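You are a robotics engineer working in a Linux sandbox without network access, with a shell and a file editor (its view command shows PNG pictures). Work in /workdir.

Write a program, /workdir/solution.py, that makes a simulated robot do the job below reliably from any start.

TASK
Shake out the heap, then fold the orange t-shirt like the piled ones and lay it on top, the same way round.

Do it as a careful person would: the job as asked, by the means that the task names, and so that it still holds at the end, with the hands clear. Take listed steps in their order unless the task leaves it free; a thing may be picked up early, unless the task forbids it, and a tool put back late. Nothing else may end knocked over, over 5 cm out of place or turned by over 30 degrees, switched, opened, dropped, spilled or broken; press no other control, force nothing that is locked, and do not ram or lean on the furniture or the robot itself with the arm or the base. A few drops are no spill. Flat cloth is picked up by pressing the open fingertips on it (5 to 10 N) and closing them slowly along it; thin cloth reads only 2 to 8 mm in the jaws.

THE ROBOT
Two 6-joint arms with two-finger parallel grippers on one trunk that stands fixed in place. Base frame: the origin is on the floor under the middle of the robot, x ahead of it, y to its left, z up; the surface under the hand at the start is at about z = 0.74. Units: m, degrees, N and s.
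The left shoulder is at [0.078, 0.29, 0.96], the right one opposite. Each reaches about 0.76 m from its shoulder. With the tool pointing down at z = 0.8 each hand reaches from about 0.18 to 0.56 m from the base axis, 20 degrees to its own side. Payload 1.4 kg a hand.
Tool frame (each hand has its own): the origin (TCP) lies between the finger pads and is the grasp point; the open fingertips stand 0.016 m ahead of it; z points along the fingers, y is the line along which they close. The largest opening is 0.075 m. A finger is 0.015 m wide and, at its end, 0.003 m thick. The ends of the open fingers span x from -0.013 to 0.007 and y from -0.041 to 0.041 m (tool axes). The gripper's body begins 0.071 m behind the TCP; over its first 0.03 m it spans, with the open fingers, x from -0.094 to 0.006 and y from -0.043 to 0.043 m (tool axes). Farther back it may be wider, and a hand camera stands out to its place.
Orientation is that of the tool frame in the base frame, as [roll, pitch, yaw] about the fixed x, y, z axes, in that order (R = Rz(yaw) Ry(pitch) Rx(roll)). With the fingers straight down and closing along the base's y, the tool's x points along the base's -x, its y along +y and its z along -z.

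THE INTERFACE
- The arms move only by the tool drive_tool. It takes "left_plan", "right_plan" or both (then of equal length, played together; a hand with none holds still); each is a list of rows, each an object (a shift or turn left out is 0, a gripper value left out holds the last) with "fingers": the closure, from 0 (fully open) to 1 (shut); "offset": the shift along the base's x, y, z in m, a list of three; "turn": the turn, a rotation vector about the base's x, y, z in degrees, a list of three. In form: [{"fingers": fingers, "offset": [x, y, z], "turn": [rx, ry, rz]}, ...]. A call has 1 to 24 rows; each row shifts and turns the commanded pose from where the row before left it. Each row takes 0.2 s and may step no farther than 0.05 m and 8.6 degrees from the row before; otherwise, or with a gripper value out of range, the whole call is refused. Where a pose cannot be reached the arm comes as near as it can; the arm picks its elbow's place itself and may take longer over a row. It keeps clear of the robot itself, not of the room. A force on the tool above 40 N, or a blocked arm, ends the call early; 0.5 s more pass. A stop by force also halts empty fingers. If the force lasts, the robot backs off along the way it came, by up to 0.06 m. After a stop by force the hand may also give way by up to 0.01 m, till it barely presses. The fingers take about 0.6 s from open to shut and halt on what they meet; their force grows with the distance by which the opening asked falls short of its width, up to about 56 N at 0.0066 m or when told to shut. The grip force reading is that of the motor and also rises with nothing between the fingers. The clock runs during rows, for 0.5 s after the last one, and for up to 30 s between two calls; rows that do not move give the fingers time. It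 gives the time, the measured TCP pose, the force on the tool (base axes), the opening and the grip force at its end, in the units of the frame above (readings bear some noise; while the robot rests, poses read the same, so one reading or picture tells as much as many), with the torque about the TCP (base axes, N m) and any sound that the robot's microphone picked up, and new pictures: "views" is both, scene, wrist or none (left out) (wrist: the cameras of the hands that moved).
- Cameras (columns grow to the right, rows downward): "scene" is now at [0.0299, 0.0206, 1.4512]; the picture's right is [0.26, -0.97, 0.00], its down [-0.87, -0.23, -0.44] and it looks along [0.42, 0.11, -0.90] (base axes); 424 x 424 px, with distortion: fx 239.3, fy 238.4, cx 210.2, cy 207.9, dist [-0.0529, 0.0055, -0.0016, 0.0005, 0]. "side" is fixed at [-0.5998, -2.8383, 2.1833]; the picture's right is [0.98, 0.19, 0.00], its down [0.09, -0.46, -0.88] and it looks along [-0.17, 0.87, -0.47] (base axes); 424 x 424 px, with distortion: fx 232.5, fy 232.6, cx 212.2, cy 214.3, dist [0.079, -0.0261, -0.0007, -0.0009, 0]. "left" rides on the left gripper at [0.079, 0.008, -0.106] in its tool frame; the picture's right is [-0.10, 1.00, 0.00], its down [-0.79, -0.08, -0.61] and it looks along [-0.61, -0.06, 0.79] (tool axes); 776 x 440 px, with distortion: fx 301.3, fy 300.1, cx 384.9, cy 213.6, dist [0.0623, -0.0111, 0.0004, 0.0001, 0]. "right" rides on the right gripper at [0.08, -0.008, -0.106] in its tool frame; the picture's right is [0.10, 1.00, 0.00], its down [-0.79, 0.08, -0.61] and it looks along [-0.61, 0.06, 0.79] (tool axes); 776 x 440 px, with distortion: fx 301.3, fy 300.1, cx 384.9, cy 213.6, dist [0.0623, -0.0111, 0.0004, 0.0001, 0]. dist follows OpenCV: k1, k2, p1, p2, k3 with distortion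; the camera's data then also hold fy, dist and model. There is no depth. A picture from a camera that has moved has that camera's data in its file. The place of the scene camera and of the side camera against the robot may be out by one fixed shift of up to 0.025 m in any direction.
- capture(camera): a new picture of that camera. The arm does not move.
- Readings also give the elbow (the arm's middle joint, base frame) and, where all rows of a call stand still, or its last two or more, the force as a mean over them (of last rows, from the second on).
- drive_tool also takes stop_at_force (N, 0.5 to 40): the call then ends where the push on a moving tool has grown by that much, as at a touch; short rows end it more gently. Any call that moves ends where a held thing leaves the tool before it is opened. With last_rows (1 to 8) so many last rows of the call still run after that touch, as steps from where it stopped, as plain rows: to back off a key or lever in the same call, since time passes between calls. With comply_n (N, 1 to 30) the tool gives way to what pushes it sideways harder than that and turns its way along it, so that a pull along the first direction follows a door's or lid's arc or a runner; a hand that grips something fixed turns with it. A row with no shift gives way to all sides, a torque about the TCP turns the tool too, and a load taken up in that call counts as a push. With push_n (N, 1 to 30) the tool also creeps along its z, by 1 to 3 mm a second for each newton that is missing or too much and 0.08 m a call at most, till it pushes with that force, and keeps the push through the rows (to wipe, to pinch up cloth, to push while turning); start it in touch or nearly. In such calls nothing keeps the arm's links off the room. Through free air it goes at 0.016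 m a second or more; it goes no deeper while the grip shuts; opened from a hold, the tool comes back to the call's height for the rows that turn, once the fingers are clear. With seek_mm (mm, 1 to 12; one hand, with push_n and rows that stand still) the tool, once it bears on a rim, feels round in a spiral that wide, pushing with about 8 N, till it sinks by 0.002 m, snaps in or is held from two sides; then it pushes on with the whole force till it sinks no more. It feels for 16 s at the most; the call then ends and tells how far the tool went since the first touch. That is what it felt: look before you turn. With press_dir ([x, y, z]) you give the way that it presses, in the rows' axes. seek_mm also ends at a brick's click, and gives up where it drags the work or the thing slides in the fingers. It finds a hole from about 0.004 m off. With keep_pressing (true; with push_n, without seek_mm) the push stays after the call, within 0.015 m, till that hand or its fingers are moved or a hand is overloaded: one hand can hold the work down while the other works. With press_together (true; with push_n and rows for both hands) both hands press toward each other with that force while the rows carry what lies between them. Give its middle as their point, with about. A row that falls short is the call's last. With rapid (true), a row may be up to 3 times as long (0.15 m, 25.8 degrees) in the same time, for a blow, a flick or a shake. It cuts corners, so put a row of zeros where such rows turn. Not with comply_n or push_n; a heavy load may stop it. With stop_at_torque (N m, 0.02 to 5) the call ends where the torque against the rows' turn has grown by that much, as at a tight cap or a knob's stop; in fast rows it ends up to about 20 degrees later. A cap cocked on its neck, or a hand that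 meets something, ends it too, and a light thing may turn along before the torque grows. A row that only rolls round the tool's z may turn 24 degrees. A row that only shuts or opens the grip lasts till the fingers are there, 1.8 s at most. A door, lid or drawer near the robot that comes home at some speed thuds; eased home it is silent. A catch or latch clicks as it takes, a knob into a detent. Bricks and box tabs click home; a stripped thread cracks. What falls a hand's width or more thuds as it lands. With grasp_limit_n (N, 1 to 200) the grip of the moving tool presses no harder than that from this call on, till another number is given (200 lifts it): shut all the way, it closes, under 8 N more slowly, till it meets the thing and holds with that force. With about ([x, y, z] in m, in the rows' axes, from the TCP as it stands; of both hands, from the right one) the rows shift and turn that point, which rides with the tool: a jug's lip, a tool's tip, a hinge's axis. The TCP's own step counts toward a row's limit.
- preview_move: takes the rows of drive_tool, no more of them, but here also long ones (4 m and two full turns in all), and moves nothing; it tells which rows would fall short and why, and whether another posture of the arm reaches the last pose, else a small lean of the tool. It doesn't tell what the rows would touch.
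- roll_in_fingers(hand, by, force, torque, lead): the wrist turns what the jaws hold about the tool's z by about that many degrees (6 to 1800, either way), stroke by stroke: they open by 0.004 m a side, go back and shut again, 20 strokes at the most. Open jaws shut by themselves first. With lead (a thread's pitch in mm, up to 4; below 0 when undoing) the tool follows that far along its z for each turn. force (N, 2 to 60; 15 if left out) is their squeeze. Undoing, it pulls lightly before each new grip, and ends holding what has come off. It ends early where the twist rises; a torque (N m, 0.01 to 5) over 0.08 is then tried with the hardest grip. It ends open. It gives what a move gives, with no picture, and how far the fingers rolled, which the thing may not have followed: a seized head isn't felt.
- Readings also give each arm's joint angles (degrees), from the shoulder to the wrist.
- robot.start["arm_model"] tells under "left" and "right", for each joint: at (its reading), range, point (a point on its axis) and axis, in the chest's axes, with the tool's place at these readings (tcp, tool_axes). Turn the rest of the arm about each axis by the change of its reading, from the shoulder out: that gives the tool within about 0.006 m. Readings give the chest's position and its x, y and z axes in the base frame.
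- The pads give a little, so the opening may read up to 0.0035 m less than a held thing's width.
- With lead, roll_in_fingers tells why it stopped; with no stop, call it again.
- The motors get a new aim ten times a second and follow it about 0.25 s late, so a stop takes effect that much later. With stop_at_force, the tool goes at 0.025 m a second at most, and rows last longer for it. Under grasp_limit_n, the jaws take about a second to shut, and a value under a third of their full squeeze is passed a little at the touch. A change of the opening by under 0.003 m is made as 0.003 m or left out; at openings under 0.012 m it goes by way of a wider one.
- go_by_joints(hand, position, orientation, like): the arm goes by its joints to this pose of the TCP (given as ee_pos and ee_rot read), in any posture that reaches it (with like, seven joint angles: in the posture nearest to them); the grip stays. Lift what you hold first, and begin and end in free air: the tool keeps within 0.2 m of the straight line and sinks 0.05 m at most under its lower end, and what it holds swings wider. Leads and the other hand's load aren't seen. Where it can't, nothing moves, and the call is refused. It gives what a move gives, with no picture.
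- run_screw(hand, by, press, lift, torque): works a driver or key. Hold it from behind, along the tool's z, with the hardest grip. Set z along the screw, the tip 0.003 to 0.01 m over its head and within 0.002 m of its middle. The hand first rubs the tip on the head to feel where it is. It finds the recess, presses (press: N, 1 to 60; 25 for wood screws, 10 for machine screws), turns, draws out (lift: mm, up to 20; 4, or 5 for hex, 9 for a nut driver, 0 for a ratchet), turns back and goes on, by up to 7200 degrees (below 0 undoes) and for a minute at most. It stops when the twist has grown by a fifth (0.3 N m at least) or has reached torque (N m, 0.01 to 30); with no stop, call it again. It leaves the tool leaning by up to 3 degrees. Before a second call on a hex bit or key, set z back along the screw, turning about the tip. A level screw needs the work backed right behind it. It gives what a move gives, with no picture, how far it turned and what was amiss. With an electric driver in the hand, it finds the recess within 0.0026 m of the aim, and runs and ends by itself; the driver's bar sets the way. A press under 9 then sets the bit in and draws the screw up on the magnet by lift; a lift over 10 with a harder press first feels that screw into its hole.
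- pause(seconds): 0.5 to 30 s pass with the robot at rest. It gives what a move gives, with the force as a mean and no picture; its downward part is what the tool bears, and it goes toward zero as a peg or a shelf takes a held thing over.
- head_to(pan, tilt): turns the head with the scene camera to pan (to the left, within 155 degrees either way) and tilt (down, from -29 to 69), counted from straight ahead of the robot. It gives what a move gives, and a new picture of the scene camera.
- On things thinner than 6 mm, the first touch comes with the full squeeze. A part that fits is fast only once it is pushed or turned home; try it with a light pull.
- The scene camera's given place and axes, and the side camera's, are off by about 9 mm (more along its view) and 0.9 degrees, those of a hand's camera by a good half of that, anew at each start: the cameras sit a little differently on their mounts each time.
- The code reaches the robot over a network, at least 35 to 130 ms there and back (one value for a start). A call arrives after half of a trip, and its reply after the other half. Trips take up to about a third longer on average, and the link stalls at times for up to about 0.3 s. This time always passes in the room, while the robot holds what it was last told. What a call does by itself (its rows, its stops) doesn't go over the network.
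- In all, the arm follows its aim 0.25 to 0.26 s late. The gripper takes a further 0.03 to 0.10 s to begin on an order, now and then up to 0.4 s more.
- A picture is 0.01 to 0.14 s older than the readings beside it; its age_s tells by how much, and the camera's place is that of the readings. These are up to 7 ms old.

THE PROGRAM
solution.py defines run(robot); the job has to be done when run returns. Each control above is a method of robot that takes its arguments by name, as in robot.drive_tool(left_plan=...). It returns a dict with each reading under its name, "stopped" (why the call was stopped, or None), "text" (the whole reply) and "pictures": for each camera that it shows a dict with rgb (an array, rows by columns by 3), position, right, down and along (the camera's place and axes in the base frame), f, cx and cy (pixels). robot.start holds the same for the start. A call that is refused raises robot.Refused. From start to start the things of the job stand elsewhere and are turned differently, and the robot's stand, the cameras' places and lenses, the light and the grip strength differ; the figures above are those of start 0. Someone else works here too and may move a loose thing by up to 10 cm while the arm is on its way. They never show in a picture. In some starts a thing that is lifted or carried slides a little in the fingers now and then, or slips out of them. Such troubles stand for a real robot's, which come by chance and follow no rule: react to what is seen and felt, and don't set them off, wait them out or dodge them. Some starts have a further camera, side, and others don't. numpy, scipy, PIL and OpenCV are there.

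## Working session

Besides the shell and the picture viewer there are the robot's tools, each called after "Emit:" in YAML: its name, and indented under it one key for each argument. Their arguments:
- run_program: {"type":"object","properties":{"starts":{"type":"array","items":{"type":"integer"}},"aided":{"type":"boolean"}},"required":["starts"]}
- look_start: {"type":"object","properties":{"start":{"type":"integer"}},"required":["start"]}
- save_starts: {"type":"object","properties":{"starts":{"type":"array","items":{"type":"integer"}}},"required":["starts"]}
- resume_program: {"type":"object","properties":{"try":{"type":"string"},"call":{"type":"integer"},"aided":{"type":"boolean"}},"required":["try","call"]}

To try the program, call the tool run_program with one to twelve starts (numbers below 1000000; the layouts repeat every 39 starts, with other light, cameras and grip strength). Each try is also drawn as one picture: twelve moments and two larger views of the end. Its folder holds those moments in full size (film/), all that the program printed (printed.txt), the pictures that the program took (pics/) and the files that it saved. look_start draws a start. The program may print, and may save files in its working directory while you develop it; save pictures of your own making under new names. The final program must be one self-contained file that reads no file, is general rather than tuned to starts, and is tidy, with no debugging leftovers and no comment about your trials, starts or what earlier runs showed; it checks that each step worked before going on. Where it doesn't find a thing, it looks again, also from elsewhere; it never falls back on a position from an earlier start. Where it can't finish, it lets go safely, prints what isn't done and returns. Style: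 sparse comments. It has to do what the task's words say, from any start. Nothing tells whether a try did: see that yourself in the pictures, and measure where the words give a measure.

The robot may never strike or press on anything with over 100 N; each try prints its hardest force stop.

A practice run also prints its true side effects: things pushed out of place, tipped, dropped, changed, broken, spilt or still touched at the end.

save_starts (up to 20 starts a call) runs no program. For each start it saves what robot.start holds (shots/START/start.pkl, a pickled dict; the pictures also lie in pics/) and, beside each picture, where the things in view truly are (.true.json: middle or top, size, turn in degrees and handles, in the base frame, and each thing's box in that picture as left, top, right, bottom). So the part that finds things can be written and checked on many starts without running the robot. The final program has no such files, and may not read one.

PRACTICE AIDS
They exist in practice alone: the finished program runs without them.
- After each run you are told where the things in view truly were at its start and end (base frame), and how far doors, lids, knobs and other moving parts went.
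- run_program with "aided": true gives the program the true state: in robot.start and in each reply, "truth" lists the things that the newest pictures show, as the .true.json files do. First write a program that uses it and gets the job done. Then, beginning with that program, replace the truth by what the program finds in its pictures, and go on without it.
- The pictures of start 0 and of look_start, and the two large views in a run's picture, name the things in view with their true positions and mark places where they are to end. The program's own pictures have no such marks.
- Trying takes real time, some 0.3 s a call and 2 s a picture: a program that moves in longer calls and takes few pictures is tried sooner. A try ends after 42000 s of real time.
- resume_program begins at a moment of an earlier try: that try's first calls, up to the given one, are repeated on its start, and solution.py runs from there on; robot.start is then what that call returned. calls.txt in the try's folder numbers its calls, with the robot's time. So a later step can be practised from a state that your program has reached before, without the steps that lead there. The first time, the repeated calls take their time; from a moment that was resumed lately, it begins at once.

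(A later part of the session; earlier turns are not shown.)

View /workdir/m.png

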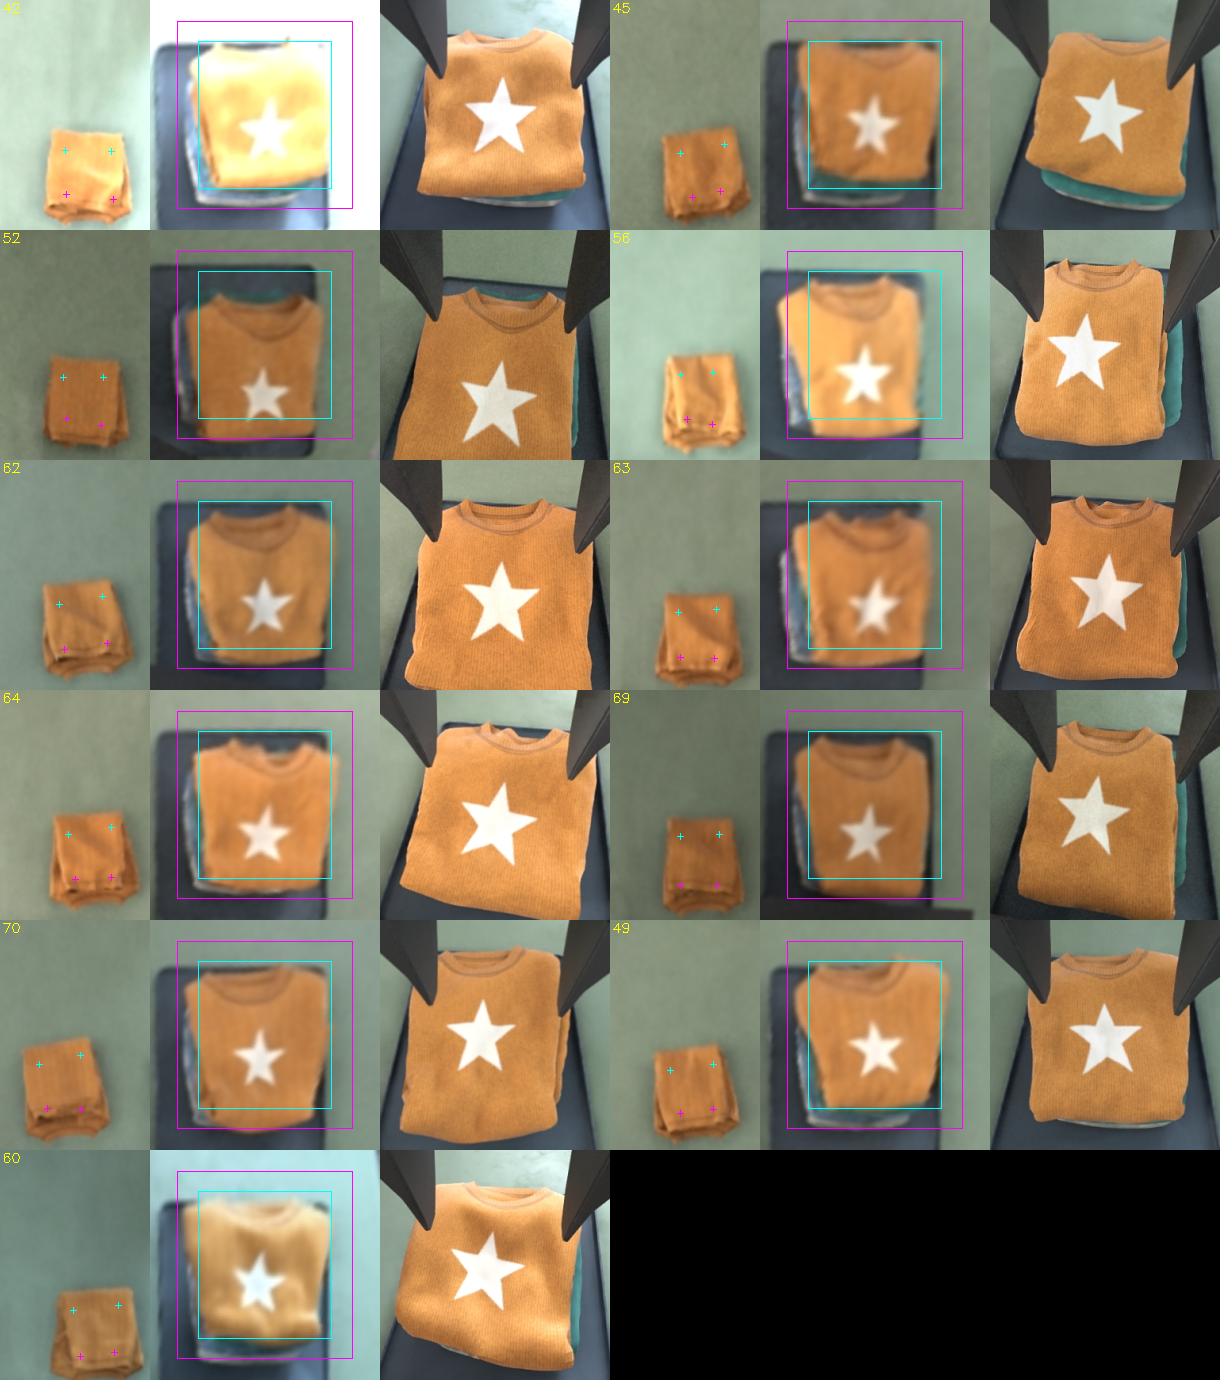

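```bash
cd /workdir; ls; ls dev; wc -l dev/p*_*.py | tail -20; ls runs | tail -15
```

```text
__pycache__
dev
m.png
m1.png
pics
runs
shots
solution.py
start0
top.png
an.py
bk.sh
ck.py
cl.py
col.py
cr.py
cs.py
dbg.py
dr.py
dry.py
dry2.py
dry3.py
e1.py
e10.py
e11.py
e12.py
e13.py
e2.py
e3.py
e4.py
e5.py
e6.py
e7.py
e8.py
e9.py
en.py
ev.py
fd.py
fitc.py
fitc2.py
fitk.py
fl.py
fo.py
fw.py
ga.py
gp.py
gq.py
gv.py
hc.py
hg.py
hm.py
js.py
kin.py
l1.py
la.py
ld.py
le.py
le2.py
lib0.py
lib1.py
lib2.py
ly.py
mk.sh
mont.py
mp.py
p1_base.py
p2_035.py
p2_040.py
p2_042.py
p2_047.py
p2_048.py
p2_049.py
p2_050.py
p2_051.py
p2_052.py
p2_054.py
p2_058.py
p2_arm.py
p2_old.py
p3_035.py
p3_040.py
p3_047.py
p3_048.py
p3_049.py
p3_050.py
p3_051.py
p3_052.py
p3_054.py
p3_058.py
p3_old.py
p3_see.py
p4_023.py
p4_035.py
p4_038.py
p4_040.py
p4_042.py
p4_043.py
p4_044.py
p4_047.py
p4_048.py
p4_049.py
p4_050.py
p4_051.py
p4_052.py
p4_054.py
p4_058.py
p4_hang.py
p4_job.py
p4_old.py
pk.sh
pp.py
probe.py
ps.py
reach.py
reach2.py
reach3.py
rs.py
sc.py
sd.py
seq.py
sm.py
st.py
sv.py
sz.py
t1.py
t2.py
t3.py
t4.py
t5.py
tops.py
tpl.py
v.py
vis.py
wd.py
wfit.py
wp.py
wv.py
x.py
x_037.py
x_wide.py
   394 dev/p3_see.py
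   168 dev/p4_023.py
   204 dev/p4_035.py
   258 dev/p4_038.py
   253 dev/p4_040.py
   322 dev/p4_042.py
   363 dev/p4_043.py
   349 dev/p4_044.py
   352 dev/p4_047.py
   391 dev/p4_048.py
   396 dev/p4_049.py
   384 dev/p4_050.py
   390 dev/p4_051.py
   388 dev/p4_052.py
   469 dev/p4_054.py
   500 dev/p4_058.py
   205 dev/p4_hang.py
   500 dev/p4_job.py
   192 dev/p4_old.py
 13686 total
057_start65
057_start68
057_start69
058_start42
058_start45
058_start49
058_start52
058_start56
058_start59
058_start60
058_start62
058_start63
058_start64
058_start69
058_start70
```

```bash
cd /workdir; cat dev/p1_base.py dev/p2_arm.py
```

```text
"""Shakes out the orange t-shirt, folds it like the piled ones and lays it on their pile."""
import copy
from contextlib import suppress

import cv2
import numpy as np
from scipy.ndimage import binary_fill_holes, distance_transform_edt
from scipy.optimize import least_squares
from scipy.spatial.distance import cdist
from scipy.spatial.transform import Rotation

HANDS = ('left', 'right')
SIDE = {'left': 1, 'right': -1}
UP = np.array([0., 0., 1.])
TABLE = 0.74
PILE_TOP = 0.804
FLOOR = TABLE + .002
TIP = 0.016


class Failed(Exception):
    """A step did not work."""


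class Missed(Failed):
    """A grip did not work, and the shirt has not been lifted."""


def vec(*values):
    return np.array(values, float)


def dot(a, b):
    return (a * b).sum(-1, keepdims=True)


def unit(degrees):
    return vec(np.cos(np.radians(degrees)), np.sin(np.radians(degrees)), 0)


def turn(degrees):
    return Rotation.from_rotvec(np.array(degrees, float), degrees=True).as_matrix()


def turn_between(start, end):
    return Rotation.from_matrix(end @ start.T).as_rotvec(degrees=True)


def facing(heading, lean=0, tilt=0):
    """Fingers down, closing across the heading; lean swings them ahead, tilt to the left."""
    return turn([0, 0, heading]) @ turn([tilt, 0, 0]) @ turn([0, -lean, 0]) @ np.diag([-1., 1, -1])


class Frame:
    """A place on the table, with its first axis toward the collar and its second to the left."""

    def __init__(self, x, y, angle):
        self.x, self.y, self.angle = x, y, angle
        self.axes = np.array([unit(angle), unit(angle + 90), UP])

    def __call__(self, along, across, z=0.):
        return self.world(vec(along, across, z))

    def world(self, points):
        return vec(self.x, self.y, 0) + points @ self.axes

    def local(self, points):
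        return (points - vec(self.x, self.y, 0)) @ self.axes.T

    def moved(self, along=0., across=0., angle=0.):
        return Frame(*self(along, across)[:2], self.angle + angle)

    def toward(self, other, share):
        return Frame(*(a + (b - a) * share for a, b in
                       ((self.x, other.x), (self.y, other.y), (self.angle, other.angle))))


# ---------------------------------------------------------------- arms

BASES = {hand: vec(.06, .3 * SIDE[hand], .96) for hand in HANDS}
LINKS = (0.264, 0.2522, 0.0739, 0.1825)
KINK = 13.75
JOINT_LOW, JOINT_HIGH = vec(-150, -84, 30, -83, -70, -112), vec(150, 114, 165, 83, 70, 112)
STIFFNESS = vec(80, 78, 80, 15, 12, 12)
RADII = vec(*[.035] * 4, .05, .04, .04, .04, .045, .035, .04, .035, .04, .05, .03, .025)
WRIST, BULKY = slice(8, 11), [-4, -3, -1]
# Balls round a hand (tool axes from the fingertips, and radius), which must clear the trunk's front beam.
HULL = np.array([(-.075, .041, -.078, .027), (-.075, -.041, -.078, .027), (-.008, .016, -.076, .05),
                 (-.008, -.016, -.076, .05), (.097, 0, -.13, .018), (-.012, 0, -.037, .049), (-.042, 0, -.193, .032)])
BEAM = (-1, -1, .8), (.161, 1, .858)
LEEWAY = np.array([(lean, tilt, yaw) for lean in range(-40, 41, 5) for tilt in range(-45, 46, 9)
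                   for yaw in range(-30, 31, 10)], float)


def outside(points, low, high):
    """How far the points are from the box between these corners."""
    return np.linalg.norm(points - np.clip(points, low, high), axis=-1)


class Posture:
    """Joints and covering balls of an arm with its fingertips at tip; takes many attitudes at once."""

    def __init__(self, hand, tip, attitude):
        base, x, z = BASES[hand], attitude[..., 0], attitude[..., 2]
        wrist = tip - LINKS[3] * z - .044 * x
        out = (wrist - base) * vec(1, 1, 0)
        out /= np.sqrt(dot(out, out))
        across = np.cross(UP, out)
        last = z - across * dot(z, across)
        last /= np.sqrt(dot(last, last))
        normal = np.cross(last, across)
        shoulder, knuckle = base + .02 * out, wrist - LINKS[2] * last
        span = np.sqrt(dot(knuckle - shoulder, knuckle - shoulder))

        def pitch(v):
            return np.arctan2(dot(v, out), v[..., 2:]) % (2 * np.pi)

        bend = (LINKS[0] ** 2 + span ** 2 - LINKS[1] ** 2) / (2 * LINKS[0] * span)
        upper = pitch(knuckle - shoulder) - np.arccos(np.clip(bend, -1, 1))
        elbow = shoulder + LINKS[0] * (out * np.sin(upper) + UP * np.cos(upper))
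        fore = pitch(knuckle - elbow)
        self.joints = vec(0, 0, KINK, -KINK, 0, 0) + np.degrees(np.concatenate(
            [np.arctan2(out[..., 1:2], out[..., :1]), upper, fore - upper, pitch(last) - fore,
             np.arcsin(dot(z, across)), np.arctan2(dot(np.cross(x, normal), z), -dot(normal, x))], -1))
        self.slack = (np.minimum(self.joints - JOINT_LOW, JOINT_HIGH - self.joints).min(-1)
                      - 1e3 * np.maximum(span[..., 0] - LINKS[0] - LINKS[1], 0))
        self.balls = np.stack([
            *(a + (b - a) * t for a, b in ((shoulder, elbow), (elbow, knuckle)) for t in (0, .25, .5, .75)),
            knuckle, wrist + .04 * normal, wrist + .07 * normal, wrist + .035 * z, tip - .13 * z - .044 * x,
            tip - .11 * z - .05 * x, tip - .05 * z, tip - .122 * z + .08 * x], -2)
        hull = np.concatenate([self.balls[..., WRIST, :], tip + HULL[:, :3] @ np.swapaxes(attitude, -1, -2)], -2)
        self.clearance = (outside(hull, *BEAM) - np.r_[RADII[WRIST], HULL[:, 3]]).min(-1)
        self.pivots = [base, shoulder, elbow, knuckle, wrist, wrist]
        self.hinges = [UP, across, across, across, normal, z]


def pose_of(hand, joints):
    out, across = unit(joints[0]), unit(joints[0] + 90)
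    upper, fore, last = (out * np.sin(a) + UP * np.cos(a) for a in
                         np.radians(np.cumsum(joints[1:4]) - vec(0, KINK, 0)))
    z = last * np.cos(np.radians(joints[4])) + across * np.sin(np.radians(joints[4]))
    x = turn(z * joints[5]) @ np.cross(across, last)
    wrist = BASES[hand] + .02 * out + vec(*LINKS[:3]) @ np.array([upper, fore, last])
    return wrist + LINKS[3] * z + .044 * x, np.column_stack([x, np.cross(z, x), z])


def pressing(hand, tip, attitude, force):
    """The command under which the soft joints press the fingertips down at tip with that force."""
    arm = Posture(hand, tip, attitude)
    hinges = np.array(arm.hinges)
    levers = np.cross(hinges, tip - np.array(arm.pivots))
    give = levers @ (-force * UP) / STIFFNESS
    return tip + give @ levers, turn(np.degrees(give @ hinges)) @ attitude


def sunk(hand, pose, z):
    """The pose at height z on the slanting line along which the arm gives way when it presses down."""
    tip, attitude = pose
    give = pressing(hand, tip, attitude, 1)[0] - tip
    return tip + give * (z - tip[2]) / give[2], attitude


def gaps(left, right):
    apart = cdist(left.reshape(-1, 3), right.reshape(-1, 3)).reshape(*left.shape[:2], *right.shape[:2])
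    return (apart - RADII[:, None, None] - RADII).min((1, 3))


def attitudes(hand, tips, wish, pile, level, before):
    """The least costly attitudes near the wished one at all tips: costs, attitudes and balls at each tip."""
    leeway = LEEWAY[LEEWAY[:, 1] == 0] if level else LEEWAY
    options = wish @ turn(np.outer(leeway[:, 0], [0, -1, 0])) @ turn(np.outer(leeway[:, 1], [1, 0, 0]))
    cost, margin = leeway ** 2 @ vec(1, 1, 4 if level else 2), 7 if level else 4
    if before:
        options = options @ turn(np.outer(leeway[:, 2], [0, 0, 2]))
        rolls = Posture(hand, tips[0], options).joints[:, 5] - Posture(hand, *before[hand]).joints[5]
        cost += 1e3 * np.maximum(np.abs(rolls) - 80, 0) + .2 * (turn_between(before[hand][1], options) ** 2).sum(1)
    else:
        options = turn(np.outer(leeway[:, 2], UP)) @ options
    arms = [Posture(hand, tip, options) for tip in tips]
    for arm in arms:
        room = arm.balls[:, BULKY, 2] - TABLE
        if pile is not None:
            room = np.minimum(room, outside(pile.local(arm.balls[:, BULKY]), (-.09, -.085, 0), (.09, .085, PILE_TOP)))
        room = np.minimum((room - RADII[BULKY]).min(1) - .01, arm.clearance - .02)
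        elbow = np.minimum(arm.joints[:, 2] - JOINT_LOW[2], JOINT_HIGH[2] - arm.joints[:, 2])
        cost += (1e6 * np.maximum(-room, 0) + 1e3 * np.maximum(margin - arm.slack, 0)
                 + (60 if before else 1e3) * np.maximum(margin + 15 - elbow, 0))
    best = np.argsort(cost)[:200]
    return cost[best], options[best], [arm.balls[best] for arm in arms]


def shifted(poses, offset):
    return {hand: (tip + (offset[hand] if isinstance(offset, dict) else offset), attitude)
            for hand, (tip, attitude) in poses.items()}


def parted(poses, distance):
    """The poses with each hand that much farther from the other one."""
    line = poses['left'][0] - poses['right'][0]
    return shifted(poses, {hand: line / np.linalg.norm(line) * distance * SIDE[hand] for hand in HANDS})


def jaws(poses, opening):
    """The poses at which the lower fingertips of tilted jaws, that far open, lie at the given ones."""
    return shifted(poses, {hand: attitude[:, 1] * np.sign(attitude[2, 1]) * opening / 2
                           for hand, (_, attitude) in poses.items()})


class Arms:
    """Moves the hands by poses: {hand: (fingertip position, attitude)}."""

    PARKED = {'left': (vec(.25, .52, .96), facing(0, 10)), 'right': (vec(.2, -.58, .98), facing(-40))}

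    def __init__(self, robot):
        self.robot, self.reading, self.pile = robot, robot.start, None
        self.aim = {hand: self.pose(hand) for hand in HANDS}

    def pose(self, hand):
        attitude = Rotation.from_euler('xyz', self.reading[hand + '_ee_rot'], degrees=True).as_matrix()
        return np.array(self.reading[hand + '_ee_pos']) + TIP * attitude[:, 2], attitude

    def sight(self, hand):
        return self.reading['pictures'][hand], *self.pose(hand), self.reading[hand + '_finger_gap']

    def holding(self, least=.0004):
        """Whether each hand has at least that much cloth between its fingers."""
        return [least < self.reading[hand + '_finger_gap'] < .02 for hand in HANDS]

    def arrange(self, wish, *others, level=False, before=None):
        """Keeps the fingertips where wished and turns the hands so that the arms get there, and to the others.

        Level keeps the slope of the jaws. Given the poses before, the hands stay near them.
        """
        options = [attitudes(hand, [poses[hand][0] for poses in (wish, *others)], attitude, self.pile, level, before)
                   for hand, (_, attitude) in wish.items()]
        total = options[0][0]
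        if len(wish) == 2:
            apart = np.min(list(map(gaps, options[0][2], options[1][2])), 0)
            total = total[:, None] + options[1][0] + 2e5 * np.maximum(.036 - apart, 0)
        picks = np.unravel_index(total.argmin(), total.shape)
        return {hand: (wish[hand][0], option[1][i]) for hand, option, i in zip(wish, options, picks)}

    def chain(self, *wishes):
        """Arranges one wish after the other, from where the hands are."""
        ways = [self.aim]
        for wish in wishes:
            ways.append(self.arrange(wish, before=ways[-1]))
        return ways[1:]

    def play(self, steps, openings=None, views=None, **options):
        """Runs one row a step and returns whether all were done."""
        for first in range(0, len(steps), 24):
            plans = {hand + '_plan': [] for hand in steps[0]}
            for i, step in enumerate(steps[first:first + 24], first):
                for hand, (tip, attitude) in step.items():
                    tip0, attitude0 = self.aim[hand]
                    row = {'offset': (tip - tip0 - TIP * (attitude - attitude0)[:, 2]).tolist(),
                           'turn': turn_between(attitude0, attitude).tolist()}
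                    if openings is not None:
                        row['fingers'] = float(1 - openings[min(i, len(openings) - 1)] / .075)
                    plans[hand + '_plan'].append(row)
                    self.aim[hand] = tip, attitude
            if views and first + 24 >= len(steps):
                options['views'] = views
            self.reading = self.robot.drive_tool(**plans, **options)
            if self.reading['stopped'] or 'short by' in self.reading['text']:
                self.aim.update({hand: self.pose(hand) for hand in steps[0]})
                return False
        return True

    def route(self, ways, speed, rate=40):
        """Steps of one row each along the ways, at that speed and turning rate."""
        keys = [{hand: self.aim[hand] for hand in ways[0]}, *ways]
        turns = [{h: turn_between(a[h][1], b[h][1]) for h in b} for a, b in zip(keys, ways)]
        times = np.cumsum([0] + [
            max(max(np.linalg.norm(b[h][0] - a[h][0]) / speed, np.linalg.norm(t[h]) / rate, 1e-6) for h in b)
            for a, b, t in zip(keys, ways, turns)])
        steps = []
        for now in np.linspace(0, times[-1], int(times[-1] / .2) + 2)[1:]:
            i = min(np.searchsorted(times, now), len(ways)) - 1
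            share = (now - times[i]) / (times[i + 1] - times[i])
            steps.append({h: (tip + (ways[i][h][0] - tip) * share, turn(turns[i][h] * share) @ attitude)
                          for h, (tip, attitude) in keys[i].items()})
        return steps

    def go(self, *ways, speed=.2, rest=0, **options):
        steps = self.route(ways, speed)
        return self.play(steps + steps[-1:] * rest, **options)

    def travel(self, goal, **options):
        """Goes through free air by even turns of the joints."""
        for _ in range(3):
            ends = {h: (Posture(h, *self.aim[h]).joints, Posture(h, *goal[h]).joints) for h in goal}
            ways = [{h: pose_of(h, a + (b - a) * share) for h, (a, b) in ends.items()}
                    for share in np.linspace(0, 1, 13)[1:-1]]
            arrived = self.go(*ways, goal, speed=.235, **options)
            astray = [hand for hand in goal if np.linalg.norm(self.pose(hand)[0] - goal[hand][0]) > .016]
            if arrived and not astray:
                return
            self.aim.update({hand: self.pose(hand) for hand in astray})
        raise Failed('the hands could not get to their place')

    def park(self, **options):
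        self.travel(self.PARKED, **options)

    def carry(self, *ways, speed=.18, **options):
        """Follows the ways with cloth in both hands, and goes on after a mere hitch."""
        for _ in range(3):
            done = self.go(*ways, speed=speed, **options)
            if not all(self.holding()):
                raise Failed('the shirt slipped out of the fingers')
            if done:
                return
            distance = [sum(np.linalg.norm(way[h][0] - self.aim[h][0]) for h in HANDS) for way in ways]
            ways = ways[min(np.argmin(distance) + 1, len(ways) - 1):]
        if distance[-1] > .04:
            raise Failed('the hands could not carry the shirt on')

    def press(self, poses, force, **options):
        """Lowers the fingertips on to what lies under them, till they press with about that force."""
        poses = dict(poses)
        ways = [{hand: sunk(hand, pose, pose[0][2] + .012) for hand, pose in poses.items()}]
        for _ in range(4):
            if not self.go(*ways, {hand: pressing(hand, *pose, force) for hand, pose in poses.items()},
                           speed=.025, rest=2, stop_at_force=25, **options):
                raise Missed('the hands could not get down to the shirt')
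            excess = {hand: self.reading.get(hand + '_mean force', self.reading[hand + '_force'])[2] - force
                      for hand in poses}
            wrong = [hand for hand in poses if not -1.5 < excess[hand] < 8]
            if not wrong:
                return
            ways = []
            for hand in wrong:
                poses[hand] = sunk(hand, poses[hand], self.pose(hand)[0][2] - (.002 if excess[hand] < 0 else 0))

    def pinch(self, opening):
        """Closes the pressing fingertips along the cloth."""
        self.play([shifted(self.aim, UP * .0015 * (i % 2)) for i in range(7)],
                  openings=[*np.linspace(opening, .015, 6)[1:], 0])

    def ease(self):
        """Takes any pressure off the fingertips."""
        self.go({hand: (self.pose(hand)[0] + UP * .008, self.aim[hand][1]) for hand in HANDS}, speed=.05)

    def let_go(self):
        self.play([self.aim] * 2, openings=[.03])
        back = shifted(self.aim, {hand: -.04 * attitude[:, 2] for hand, (_, attitude) in self.aim.items()})
        self.go(*self.chain(back, shifted(parted(back, .025), UP * .07)), speed=.1)

    def grounded(self, poses, opening):
        """Eases tilted jaws that press on the table, and returns the poses of their lower fingertips."""
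        self.play([{hand: pressing(hand, *sunk(hand, pose, self.pose(hand)[0][2]), 2) for hand, pose in poses.items()}])
        return jaws(self.aim, -opening)

    def wedge(self, end, opening):
        """Slides the lower fingertips of tilted jaws under the cloth to the end, and returns their poses."""
        for _ in range(4):
            if self.go(jaws(end, opening), speed=.025, stop_at_force=22):
                return end
            stuck = max(HANDS, key=lambda hand: np.linalg.norm(jaws(end, opening)[hand][0] - self.aim[hand][0]))
            end = {**end, **shifted({stuck: end[stuck]}, UP * .0015)}
            self.go({stuck: shifted(parted(self.aim, .004), UP * .004)[stuck]})
        raise Missed('the fingers could not get under the shirt')

    def gather(self, start, end, opening):
        """Shuts tilted jaws while their lower fingertips slide along the table from start to end."""
        openings = [*np.linspace(opening, .015, 8)[1:], 0, 0]
        self.play([jaws(shifted(start, {hand: (end[hand][0] - start[hand][0]) * (opening - width) / (opening - .01)
                                        for hand in HANDS}), width) for width in np.maximum(openings, .01)],
                  openings=openings)

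    def unclasp(self, way):
        """Opens tilted jaws and draws them off the cloth's end along the way."""
        self.play([self.aim] * 2, openings=[.032])
        self.go(*self.chain(shifted(self.aim, way)), speed=.06)
        self.go(*self.chain(*(shifted(parted(self.aim, .5 * rise), UP * rise) for rise in (.03, .06, .1))), speed=.15)
```

```bash
cd /workdir; cat dev/p3_see.py
```

```text
# ---------------------------------------------------------------- sight

def outline(corners, z, step=.005):
    """Points along a closed line of (along, across) corners, and the normals on its left."""
    points, normals = [], []
    for a, b in zip(corners, np.roll(corners, -1, 0)):
        length = np.linalg.norm(b - a)
        count = max(1, int(length / step))
        points += [[*(a + (b - a) * (i + .5) / count), z] for i in range(count)]
        normals += [vec(a[1] - b[1], b[0] - a[0], 0) / length] * count
    return np.array(points), np.array(normals)


def joined(*outlines):
    return tuple(np.vstack(parts) for parts in zip(*outlines))


# The shirt's frame has its origin in the star on the chest.
HEM, NECK, COLLAR, HALF_WIDTH = -.219, .125, .141, .135
HALF = [(HEM, .135), (-.015, .135), (-.03, .169), (.045, .216), (.103, .113), (.13, .056), (.141, .047),
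        (.129, .025)]
SHIRT = np.array(HALF + [(NECK, 0)] + [(a, -b) for a, b in HALF[::-1]])
BACK = SHIRT * (-1, 1)
HALVED = np.maximum(BACK, (-1, -.08))
STAR = np.array([unit(36 * i)[:2] * (.016 if i % 2 else .04) for i in range(10)])
FOLDED = np.array([(-.083, .062), (-.072, .068), (-.022, .077), (.048, .079), (.066, .075), (.079, .054),
                   (.089, .048), (.083, .03), (.079, 0), (.081, -.02), (.088, -.037), (.078, -.043),
                   (.075, -.062), (.066, -.073), (.05, -.079), (-.064, -.075), (-.077, -.066),
                   (-.083, -.04), (-.087, 0)])
SHOULDER = [(0, .075), (.055, .075), (.072, .068), (.086, .045), (.08, .025)]
COLLAR_END = np.array(SHOULDER + [(.077, 0)] + [(a, -b) for a, b in SHOULDER[::-1]])
FLAT_EDGES = joined(outline(SHIRT, TABLE + .004), outline(STAR, TABLE + .007))
PILE_EDGES = outline(FOLDED, PILE_TOP - .01)
# A colour is its strong channel, its weak one and the least log ratio of the two.
ORANGE, TEAL = (0, 2, .48), (1, 0, .37)
CELL = .002
GRID = np.stack(np.meshgrid(np.arange(.05, .81, CELL), np.arange(-.64, .6, CELL), [0.], indexing='ij'),
                -1)[:, :, 0]
# The ways in which the shirt can lie.
HEAP, FACE_UP, FACE_DOWN, ONE_SIDE_IN, STRIP, PACKET, PILED = range(7)


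class View:
    """A picture with its camera."""

    def __init__(self, picture):
        self.position = np.array(picture['position'], float)
        self.axes = np.array([picture[key] for key in ('right', 'down', 'along')], float).T
        self.focal = vec(picture['f'], picture.get('fy', picture['f']))
        self.centre = vec(picture['cx'], picture['cy'])
        self.lens = picture.get('dist', np.zeros(5))
        self.rgb = cv2.GaussianBlur(picture['rgb'].astype(np.float32), (0, 0), .6) + 3

    def moved(self, change, pivot):
        view, rotation = copy.copy(self), turn(change[3:])
        view.position = pivot + rotation @ (self.position - pivot) + change[:3]
        view.axes = rotation @ self.axes
        return view

    def project(self, points):
        seen = (points - self.position) @ self.axes
        x, y = np.moveaxis(seen[..., :2] / np.maximum(seen[..., 2:], 1e-3), -1, 0)
        k1, k2, p1, p2 = self.lens[:4]
        r = np.minimum(x * x + y * y, 3)
        gain = 1 + k1 * r + k2 * r * r
        return self.centre + self.focal * np.stack([x * gain + 2 * p1 * x * y + p2 * (r + 2 * x * x),
                                                    y * gain + 2 * p2 * x * y + p1 * (r + 2 * y * y)], -1)

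    def sample(self, points):
        pixels = self.project(points).astype(np.float32)
        return cv2.remap(self.rgb, pixels, None, cv2.INTER_LINEAR, borderValue=(np.nan,) * 3)

    def tint(self, colour, points):
        """By how much the colour passes its test at the points, allowing for glare, and its chroma."""
        rgb = self.sample(points)
        strong, weak = rgb[..., colour[0]], rgb[..., colour[1]]
        return np.log(strong / weak) + np.clip(strong / 130 - 1.83, 0, 1) - colour[2], strong - weak

    def cover(self, colour, z):
        """Over GRID at height z: 1 where the colour shows, -1 where another does, 0 where unseen."""
        return np.nan_to_num(np.sign(self.tint(colour, GRID + UP * z)[0]))

    def hide(self, balls):
        """Blanks what these balls of an arm may cover."""
        hidden = np.zeros(self.rgb.shape[:2], np.uint8)
        sizes = (RADII + .015) * self.focal[0] / ((balls - self.position) @ self.axes[:, 2])
        for centre, size in zip(self.project(balls), sizes):
            cv2.circle(hidden, centre.round().astype(int).tolist(), int(np.clip(size, 1, 200)), 1, -1)
        self.rgb[hidden > 0] = np.nan

    def ends(self, colour, points, normals, reach):
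        """Where the colour ends along each normal: which were found, and how far out."""
        offsets = np.linspace(-reach, reach, 41)
        level, chroma = self.tint(colour, points[:, None] + normals[:, None] * offsets[:, None])
        width = int(np.clip(.05 / reach, 2, 8))
        crossing = (level[:, :-2 * width] > 0) & (level[:, 2 * width:] < 0)
        drop = np.where(crossing, np.nan_to_num(chroma[:, :-2 * width] - chroma[:, 2 * width:]), 0)
        middle = offsets[width:-width]
        best = middle[(drop * (1 - .5 * np.abs(middle) / reach)).argmax(1)]
        weight = np.maximum(drop, 0) ** 2 * (np.abs(middle - best[:, None]) < .004)
        return drop.max(1) > 12, (weight @ middle) / (weight.sum(1) + 1e-9)

    def edges(self, colour, points, normals, reach):
        """The same ends in the picture: which were found, their pixels, the pixel normals."""
        found, offsets = self.ends(colour, points, normals, reach)
        spots = points + normals * offsets[:, None]
        pixels = self.project(spots)
        tangent = self.project(spots + np.cross(UP, normals) * 1e-3) - pixels
        return found, pixels[found], (tangent[:, ::-1] * vec(1, -1) / np.sqrt(dot(tangent, tangent)))[found]


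class HandCamera:
    """A hand's camera, set right on its mount by the open fingertips that it shows."""

    def __init__(self, picture, tip, attitude, opening):
        view, ends, seen = View(picture), self.ends(tip, attitude, opening), []
        for column, row in view.project(ends).round().astype(int):
            patch = view.rgb[row - 45:row + 45, column - 35:column + 35]
            behind, finger = np.median(patch[:8].reshape(-1, 3), 0), patch[-8:].reshape(-1, 3)
            finger = finger[np.argsort(finger.sum(1))[:100]].mean(0)
            dark = biggest((patch - (behind + finger) / 2) @ (behind - finger) < 0)
            top = dark.any(1).argmax()
            seen.append([column - 35 + np.nonzero(dark[top:top + 3])[1].mean(), row - 45 + top] if top
                        else [np.nan] * 2)
        self.shift = np.zeros(3)
        if np.isfinite(seen).all():
            fit = least_squares(lambda x: np.r_[(view.project(ends - attitude @ x * .005) - seen).ravel(), x],
                                np.zeros(3))
            if fit.cost < 15:
                self.shift = fit.x * .005

    @staticmethod
    def ends(tip, attitude, opening):
        return tip + np.outer([-1, 1], attitude[:, 1] * (opening / 2 + .0025)) + attitude[:, 0] * .004

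    def view(self, picture, tip, attitude, opening):
        """The picture's view, with the gripper blanked."""
        view = View(picture)
        view.position += attitude @ self.shift
        rows, columns = np.indices(view.rgb.shape[:2])
        for (column, row), outward in zip(view.project(self.ends(tip, attitude, opening)), (-1, 1)):
            down, out = rows - row + 8, (columns - column) * outward
            view.rgb[(down > 120) | (down > 0) & (out > -12 - .15 * down) & (out < 10 + 1.3 * down)] = np.nan
        return view


def biggest(mask):
    count, labels, stats, _ = cv2.connectedComponentsWithStats(mask.astype(np.uint8), connectivity=4)
    return labels == 1 + stats[1:, 4].argmax() if count > 1 else mask


def island(mask):
    """The biggest patch that does not run out over the border, as woodwork and floor do."""
    _, labels = cv2.connectedComponents(np.pad(mask, 1, constant_values=True).astype(np.uint8), connectivity=4)
    return biggest(mask & (labels != labels[0, 0])[1:-1, 1:-1])


def drawn(corners, frame):
    cells = (frame.world(np.c_[corners, np.zeros(len(corners))]) - GRID[0, 0])[:, 1::-1] / CELL
    mask = np.zeros(GRID.shape[:2], np.uint8)
    return cv2.fillPoly(mask, [np.round(cells * 16).astype(np.int32)], 1, shift=4) > 0


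def overlap(a, b):
    return (a & b).sum() / max((a | b).sum(), 1)


def adjust(views, things, reaches=(.02, .012, .008, .006), freedom=(.03, .03, 10)):
    """Fits cameras and things to the edges seen.

    views: (view, pivot, spread of its six errors); things: (colour, edges, frame).
    """
    def state(x):
        cameras, places = x[:6 * len(views)].reshape(-1, 6), x[6 * len(views):].reshape(-1, 3)
        return ([view.moved(c * spread, pivot) for (view, pivot, spread), c in zip(views, cameras)],
                [frame.moved(*(p * freedom)) for (_, _, frame), p in zip(things, places)])

    def misfit(x):
        cameras, frames = state(x)
        return np.concatenate([x] + [
            dot(cameras[i].project(frames[j].world(things[j][1][0][found])) - pixels, normals)[:, 0]
            * 200 / cameras[i].rgb.shape[1] for i, j, (found, pixels, normals) in matches])

    x = np.zeros(6 * len(views) + 3 * len(things))
    for reach in reaches:
        cameras, frames = state(x)
        matches = [(i, j, camera.edges(colour, frames[j].world(points), normals @ frames[j].axes, reach))
                   for i, camera in enumerate(cameras) for j, (colour, (points, normals), _) in enumerate(things)]
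        x = least_squares(misfit, x, loss='soft_l1', xtol=1e-3, max_nfev=12).x
    return state(x)


def locate(view, colour, edges, frame, reaches=(.02, .012, .008, .006)):
    return adjust([(view, view.position, np.zeros(6))], [(colour, edges, frame)], reaches)[1][0]


def silhouette(points, normals, eye, radius):
    """Where the eye sees a rounded edge end, without the far stretches that it only grazes."""
    rays = points - eye
    slant = dot(rays, normals) / -rays[:, 2:]
    keep = slant[:, 0] < 1
    return (points + normals * radius * (np.hypot(slant, 1) - 1))[keep], normals[keep]


def best_turn(mask, corners, middle):
    angle = max(range(-180, 180, 4), key=lambda a: overlap(mask, drawn(corners, Frame(*middle[:2], a))))
    return Frame(*middle[:2], angle)


def collar_shading(view, frame):
    """How uneven the pile's top looks where the frame puts the collar."""
    along, across = np.meshgrid(np.arange(.015, .066, .003), np.arange(-.036, .037, .003))
    shade = np.log(view.sample(frame.world(np.dstack([along, across, 0 * along + PILE_TOP]))).sum(-1))
    return np.nan_to_num(np.abs(cv2.Laplacian(cv2.GaussianBlur(shade, (0, 0), 1), -1))[2:-2, 2:-2]).mean()


def find_pile(view):
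    top = biggest(view.cover(TEAL, PILE_TOP - .01) > 0)
    if not .018 < top.sum() * CELL ** 2 < .032:
        return None
    rough = best_turn(top, FOLDED, GRID[top].mean(0))
    rough = max((rough.moved(angle=angle) for angle in (0, 90, 180, -90)), key=lambda f: collar_shading(view, f))
    pile = locate(view, TEAL, PILE_EDGES, rough)
    return Frame(pile.x, pile.y, (pile.angle + 180) % 360 - 180)


def find_star(view, pile):
    """Where the star of the shirt on the pile lies in the pile's frame, or None if it does not show."""
    z = PILE_TOP + .031
    rgb, orange = view.sample(GRID + UP * z), (view.cover(ORANGE, z) > 0) & drawn(1.2 * FOLDED, pile)
    if not orange.any():
        return None
    seen = np.where(orange, -1., rgb[..., 2] > .5 * np.median(rgb[orange, 0]))

    def pattern(frame):
        return 2. * drawn(.95 * STAR, frame) - drawn(1.4 * STAR, frame)

    star = pile(0, 0) + offset_between(pattern(pile), seen)
    found = pattern(Frame(*star[:2], pile.angle))
    return pile.local(star)[:2] if seen[found > 0].mean() - seen[found < 0].mean() > .7 else None


def collar_offset(view, pile):
    """How far to the left of the pile's middle the collar of the shirt on it lies."""
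    points, normals = outline(COLLAR_END, PILE_TOP + .016)
    keep = points[:, 0] > .005
    edges = silhouette(points[keep], normals[keep], pile.local(view.position), .012)
    return pile.local(locate(view, ORANGE, edges, pile, (.04, .03, .02, .012))(.077, 0))[1] - .005


class Shirt:
    """What a view shows of the shirt on the table."""

    def __init__(self, view):
        # The smaller its outline, the more layers it has and the higher its edges lie.
        area = island(view.cover(ORANGE, TABLE + .007) > 0).sum() * CELL ** 2
        self.view, self.rise = view, .013 if area < .035 else .005 if area < .056 else 0
        self.cloth = island(view.cover(ORANGE, TABLE + .007 + self.rise) > 0)
        self.mask = binary_fill_holes(self.cloth)
        self.area = self.mask.sum() * CELL ** 2
        star = biggest(self.mask & ~self.cloth)
        self.star = GRID[star].mean(0) if .0009 < star.sum() * CELL ** 2 < .003 else None

    def state(self, angle):
        """How it lies, if a folded body is turned nearly by angle."""
        if self.star is not None:
            return FACE_UP if self.spread() else HEAP
        if not self.rise:
            back = self.face_down()
            if self.edge(back, .16, 1) - self.edge(back, .16, -1) > .22:
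                return FACE_DOWN if overlap(self.mask, drawn(BACK, back)) > .72 else HEAP
            return ONE_SIDE_IN if overlap(self.mask, drawn(HALVED, self.half_folded(angle))) > .72 else HEAP
        _, length, width = self.box(angle)
        if self.area < .85 * 4 * length * width or not .05 < width < .095:
            return HEAP
        return STRIP if length > .145 else PACKET if .07 < length < .11 else HEAP

    def spread(self):
        """Its frame if it lies open with the front up and the collar away from the robot."""
        if self.star is None:
            return None
        frame = locate(self.view, ORANGE, FLAT_EDGES, best_turn(self.mask, SHIRT, self.star))
        return frame if overlap(self.mask, drawn(SHIRT, frame)) > .75 and abs(frame.angle) < 50 else None

    def face_down(self):
        """Its frame, with the first axis toward the hem, when the collar is toward the robot."""
        frames = [self.cover_by(BACK, angle) for angle in range(-19, 30, 3)]
        return self.refit(max(frames, key=lambda frame: overlap(self.mask, drawn(BACK, frame))))

    def half_folded(self, angle):
        """The same frame, turned nearly by angle, when the right side is folded in."""
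        return self.refit(self.cover_by(HALVED, angle), -1)

    def cover_by(self, corners, angle):
        """The frame at that angle in which these corners cover it best."""
        frame = Frame(.4, 0, angle)
        frame = Frame(*(frame(0, 0) + GRID[self.mask].mean(0) - GRID[drawn(corners, frame)].mean(0))[:2], angle)
        return Frame(*(frame(0, 0) + offset_between(drawn(corners, frame) * 1., self.mask * 1.))[:2], angle)

    def refit(self, back, folded=0):
        """The frame of the face-down shirt, fitted to its body's edges except on the folded side."""
        points, normals = outline(SHIRT, TABLE + .004)
        keep = (points[:, 0] > -.19) & (np.abs(points[:, 1]) < .136) & (-points[:, 1] * folded < .06)
        return locate(self.view, ORANGE, (points[keep], normals[keep]), back.moved(angle=180)).moved(angle=-180)

    def changed(self, view):
        """The share of its area by which a later view differs, apart from a margin along its outline."""
        cover = view.cover(ORANGE, TABLE + .007 + self.rise)
        gone = (cover < 0) & (distance_transform_edt(self.cloth) > 5)
        come = island(cover > 0) & (distance_transform_edt(~self.mask) > 5)
        return max(gone.sum(), come.sum()) / self.mask.sum()

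    def rim(self):
        """The points and normals of its outline."""
        contours, _ = cv2.findContours(self.mask.astype(np.uint8), cv2.RETR_EXTERNAL, cv2.CHAIN_APPROX_NONE)
        corners = cv2.approxPolyDP(max(contours, key=len), 1, True)[::-1, 0]
        points, normals = outline(GRID[corners[:, 1], corners[:, 0], :2], TABLE + .004 + self.rise)
        return points + normals * CELL / 2, normals

    def align(self, view, tip):
        """The view of a hand with a fingertip on the table at tip, moved to agree with this one, and how well."""
        drop = UP * (TABLE + .002 - tip[2])
        view, tip = view.moved(np.r_[drop, 0, 0, 0], tip), tip + drop
        near = view.cover(ORANGE, TABLE + .004 + self.rise) * (np.linalg.norm(GRID[..., :2] - tip[:2], axis=-1) < .08)
        shift = -offset_between(self.mask * 2. - 1, near)
        rim = self.rim()
        if self.rise:
            rim = silhouette(*rim, view.position + shift, .6 * self.rise)
        view = adjust([(view.moved(np.r_[shift, 0, 0, 0], tip), tip + shift, vec(.01, .01, .001, 4, 4, 4))],
                      [(ORANGE, rim, Frame(0, 0, 0))], (.03, .025, .02, .012, .008), 0)[0][0]
        seen = np.isfinite(view.sample(rim[0] + rim[1] * vec(-.006, .006)[:, None, None])).all((0, 2))
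        return view, view.edges(ORANGE, *rim, .006)[0][seen].mean() if seen.any() else 0

    def corners(self, bearing):
        """The frame midway between two grips that lie far out at that bearing to each side, and half their distance."""
        points, normals = self.rim()
        spots = (points - normals * .012)[::2]
        ahead, across, _ = np.moveaxis(spots[:, None] - spots, -1, 0)
        beyond = np.abs(spots[:, 0] - spots[:, 0].clip(.27, .62))
        left, right = (spots @ unit(side * bearing) - 5 * beyond for side in (1, -1))
        score = left[:, None] + right - (np.abs(ahead) > .45 * across) - (across < .08) - (across > .28)
        left, right = spots[list(np.unravel_index(score.argmax(), score.shape))]
        x, y, _ = left - right
        return Frame(*(left + right)[:2] / 2, np.degrees(np.arctan2(-x, y))), max(np.hypot(x, y) / 2, .045)

    def follow(self, view, back, side, expected):
        """Where the frame back has gone in a later view, going by the outline of the side left lying."""
        points, normals = self.rim()
        points, normals = back.local(points), normals @ back.axes.T
        keep = side * points[:, 1] < np.where(points[:, 0] < -.1, .03, -.02)
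        return locate(view, ORANGE, (points[keep], normals[keep]), expected, (.03, .02, .012, .008))

    def cuff(self, back, side):
        """The outermost point of a sleeve."""
        cells = back.local(GRID[self.mask])[:, :2]
        cells = cells[cells[:, 0] < .03]
        return cells[side * cells[:, 1] >= np.percentile(side * cells[:, 1], 99.7)].mean(0)

    def shoulder(self, back, side, widest, inset):
        """A place that far inside the upper seam of a sleeve, as far out as the sleeve allows."""
        across = side * min(widest, abs(self.cuff(back, side)[1]) - .017)
        return vec(self.reach(back, across, -1) + .004 + inset * .87, across - side * inset * .5)

    def edge(self, frame, along, side):
        """How far the cloth goes to that side at this place on the first axis."""
        return self.reach(frame.moved(angle=90), -along, side)

    def reach(self, frame, across, sign):
        """How far the cloth goes toward the collar (sign 1) or the hem (sign -1) on that line."""
        cells = frame.local(GRID[self.mask])
        along = cells[np.abs(cells[:, 1] - across) < .008, 0] * sign
        return sign * np.percentile(along, 99.5) if len(along) else 0.

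    def box(self, angle):
        """The middle of the folded shirt, turned nearly by angle, with its half length and half width."""
        cells = GRID[self.mask]
        frame = Frame(*cells.mean(0)[:2], angle)
        for _ in range(3):
            local = frame.local(cells)
            stations = np.linspace(*np.percentile(local[:, 0], [12, 85]), 9)
            sides = np.array([np.percentile(local[np.abs(local[:, 0] - a) < .006, 1], [0, 100]) for a in stations])
            slope, across = np.polyfit(stations, sides.mean(1), 1)
            ends = np.percentile(local[np.abs(local[:, 1]) < .06, 0], [.3, 99.7])
            frame = frame.moved(ends.mean(), across, np.degrees(slope))
        return frame, np.ptp(ends) / 2, np.diff(sides).mean() / 2


def offset_between(first, second, reach=35):
    """How far the second cover of GRID puts a thing from where the first one does."""
    score = cv2.matchTemplate(first.astype(np.float32), second[reach:-reach, reach:-reach].astype(np.float32),
                              cv2.TM_CCORR)
    shifts = reach - np.stack(np.indices(score.shape), -1).reshape(-1, 2)
    return np.r_[shifts[(score.ravel() - .3 * dot(shifts, shifts)[:, 0]).argmax()] * CELL, 0]
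```

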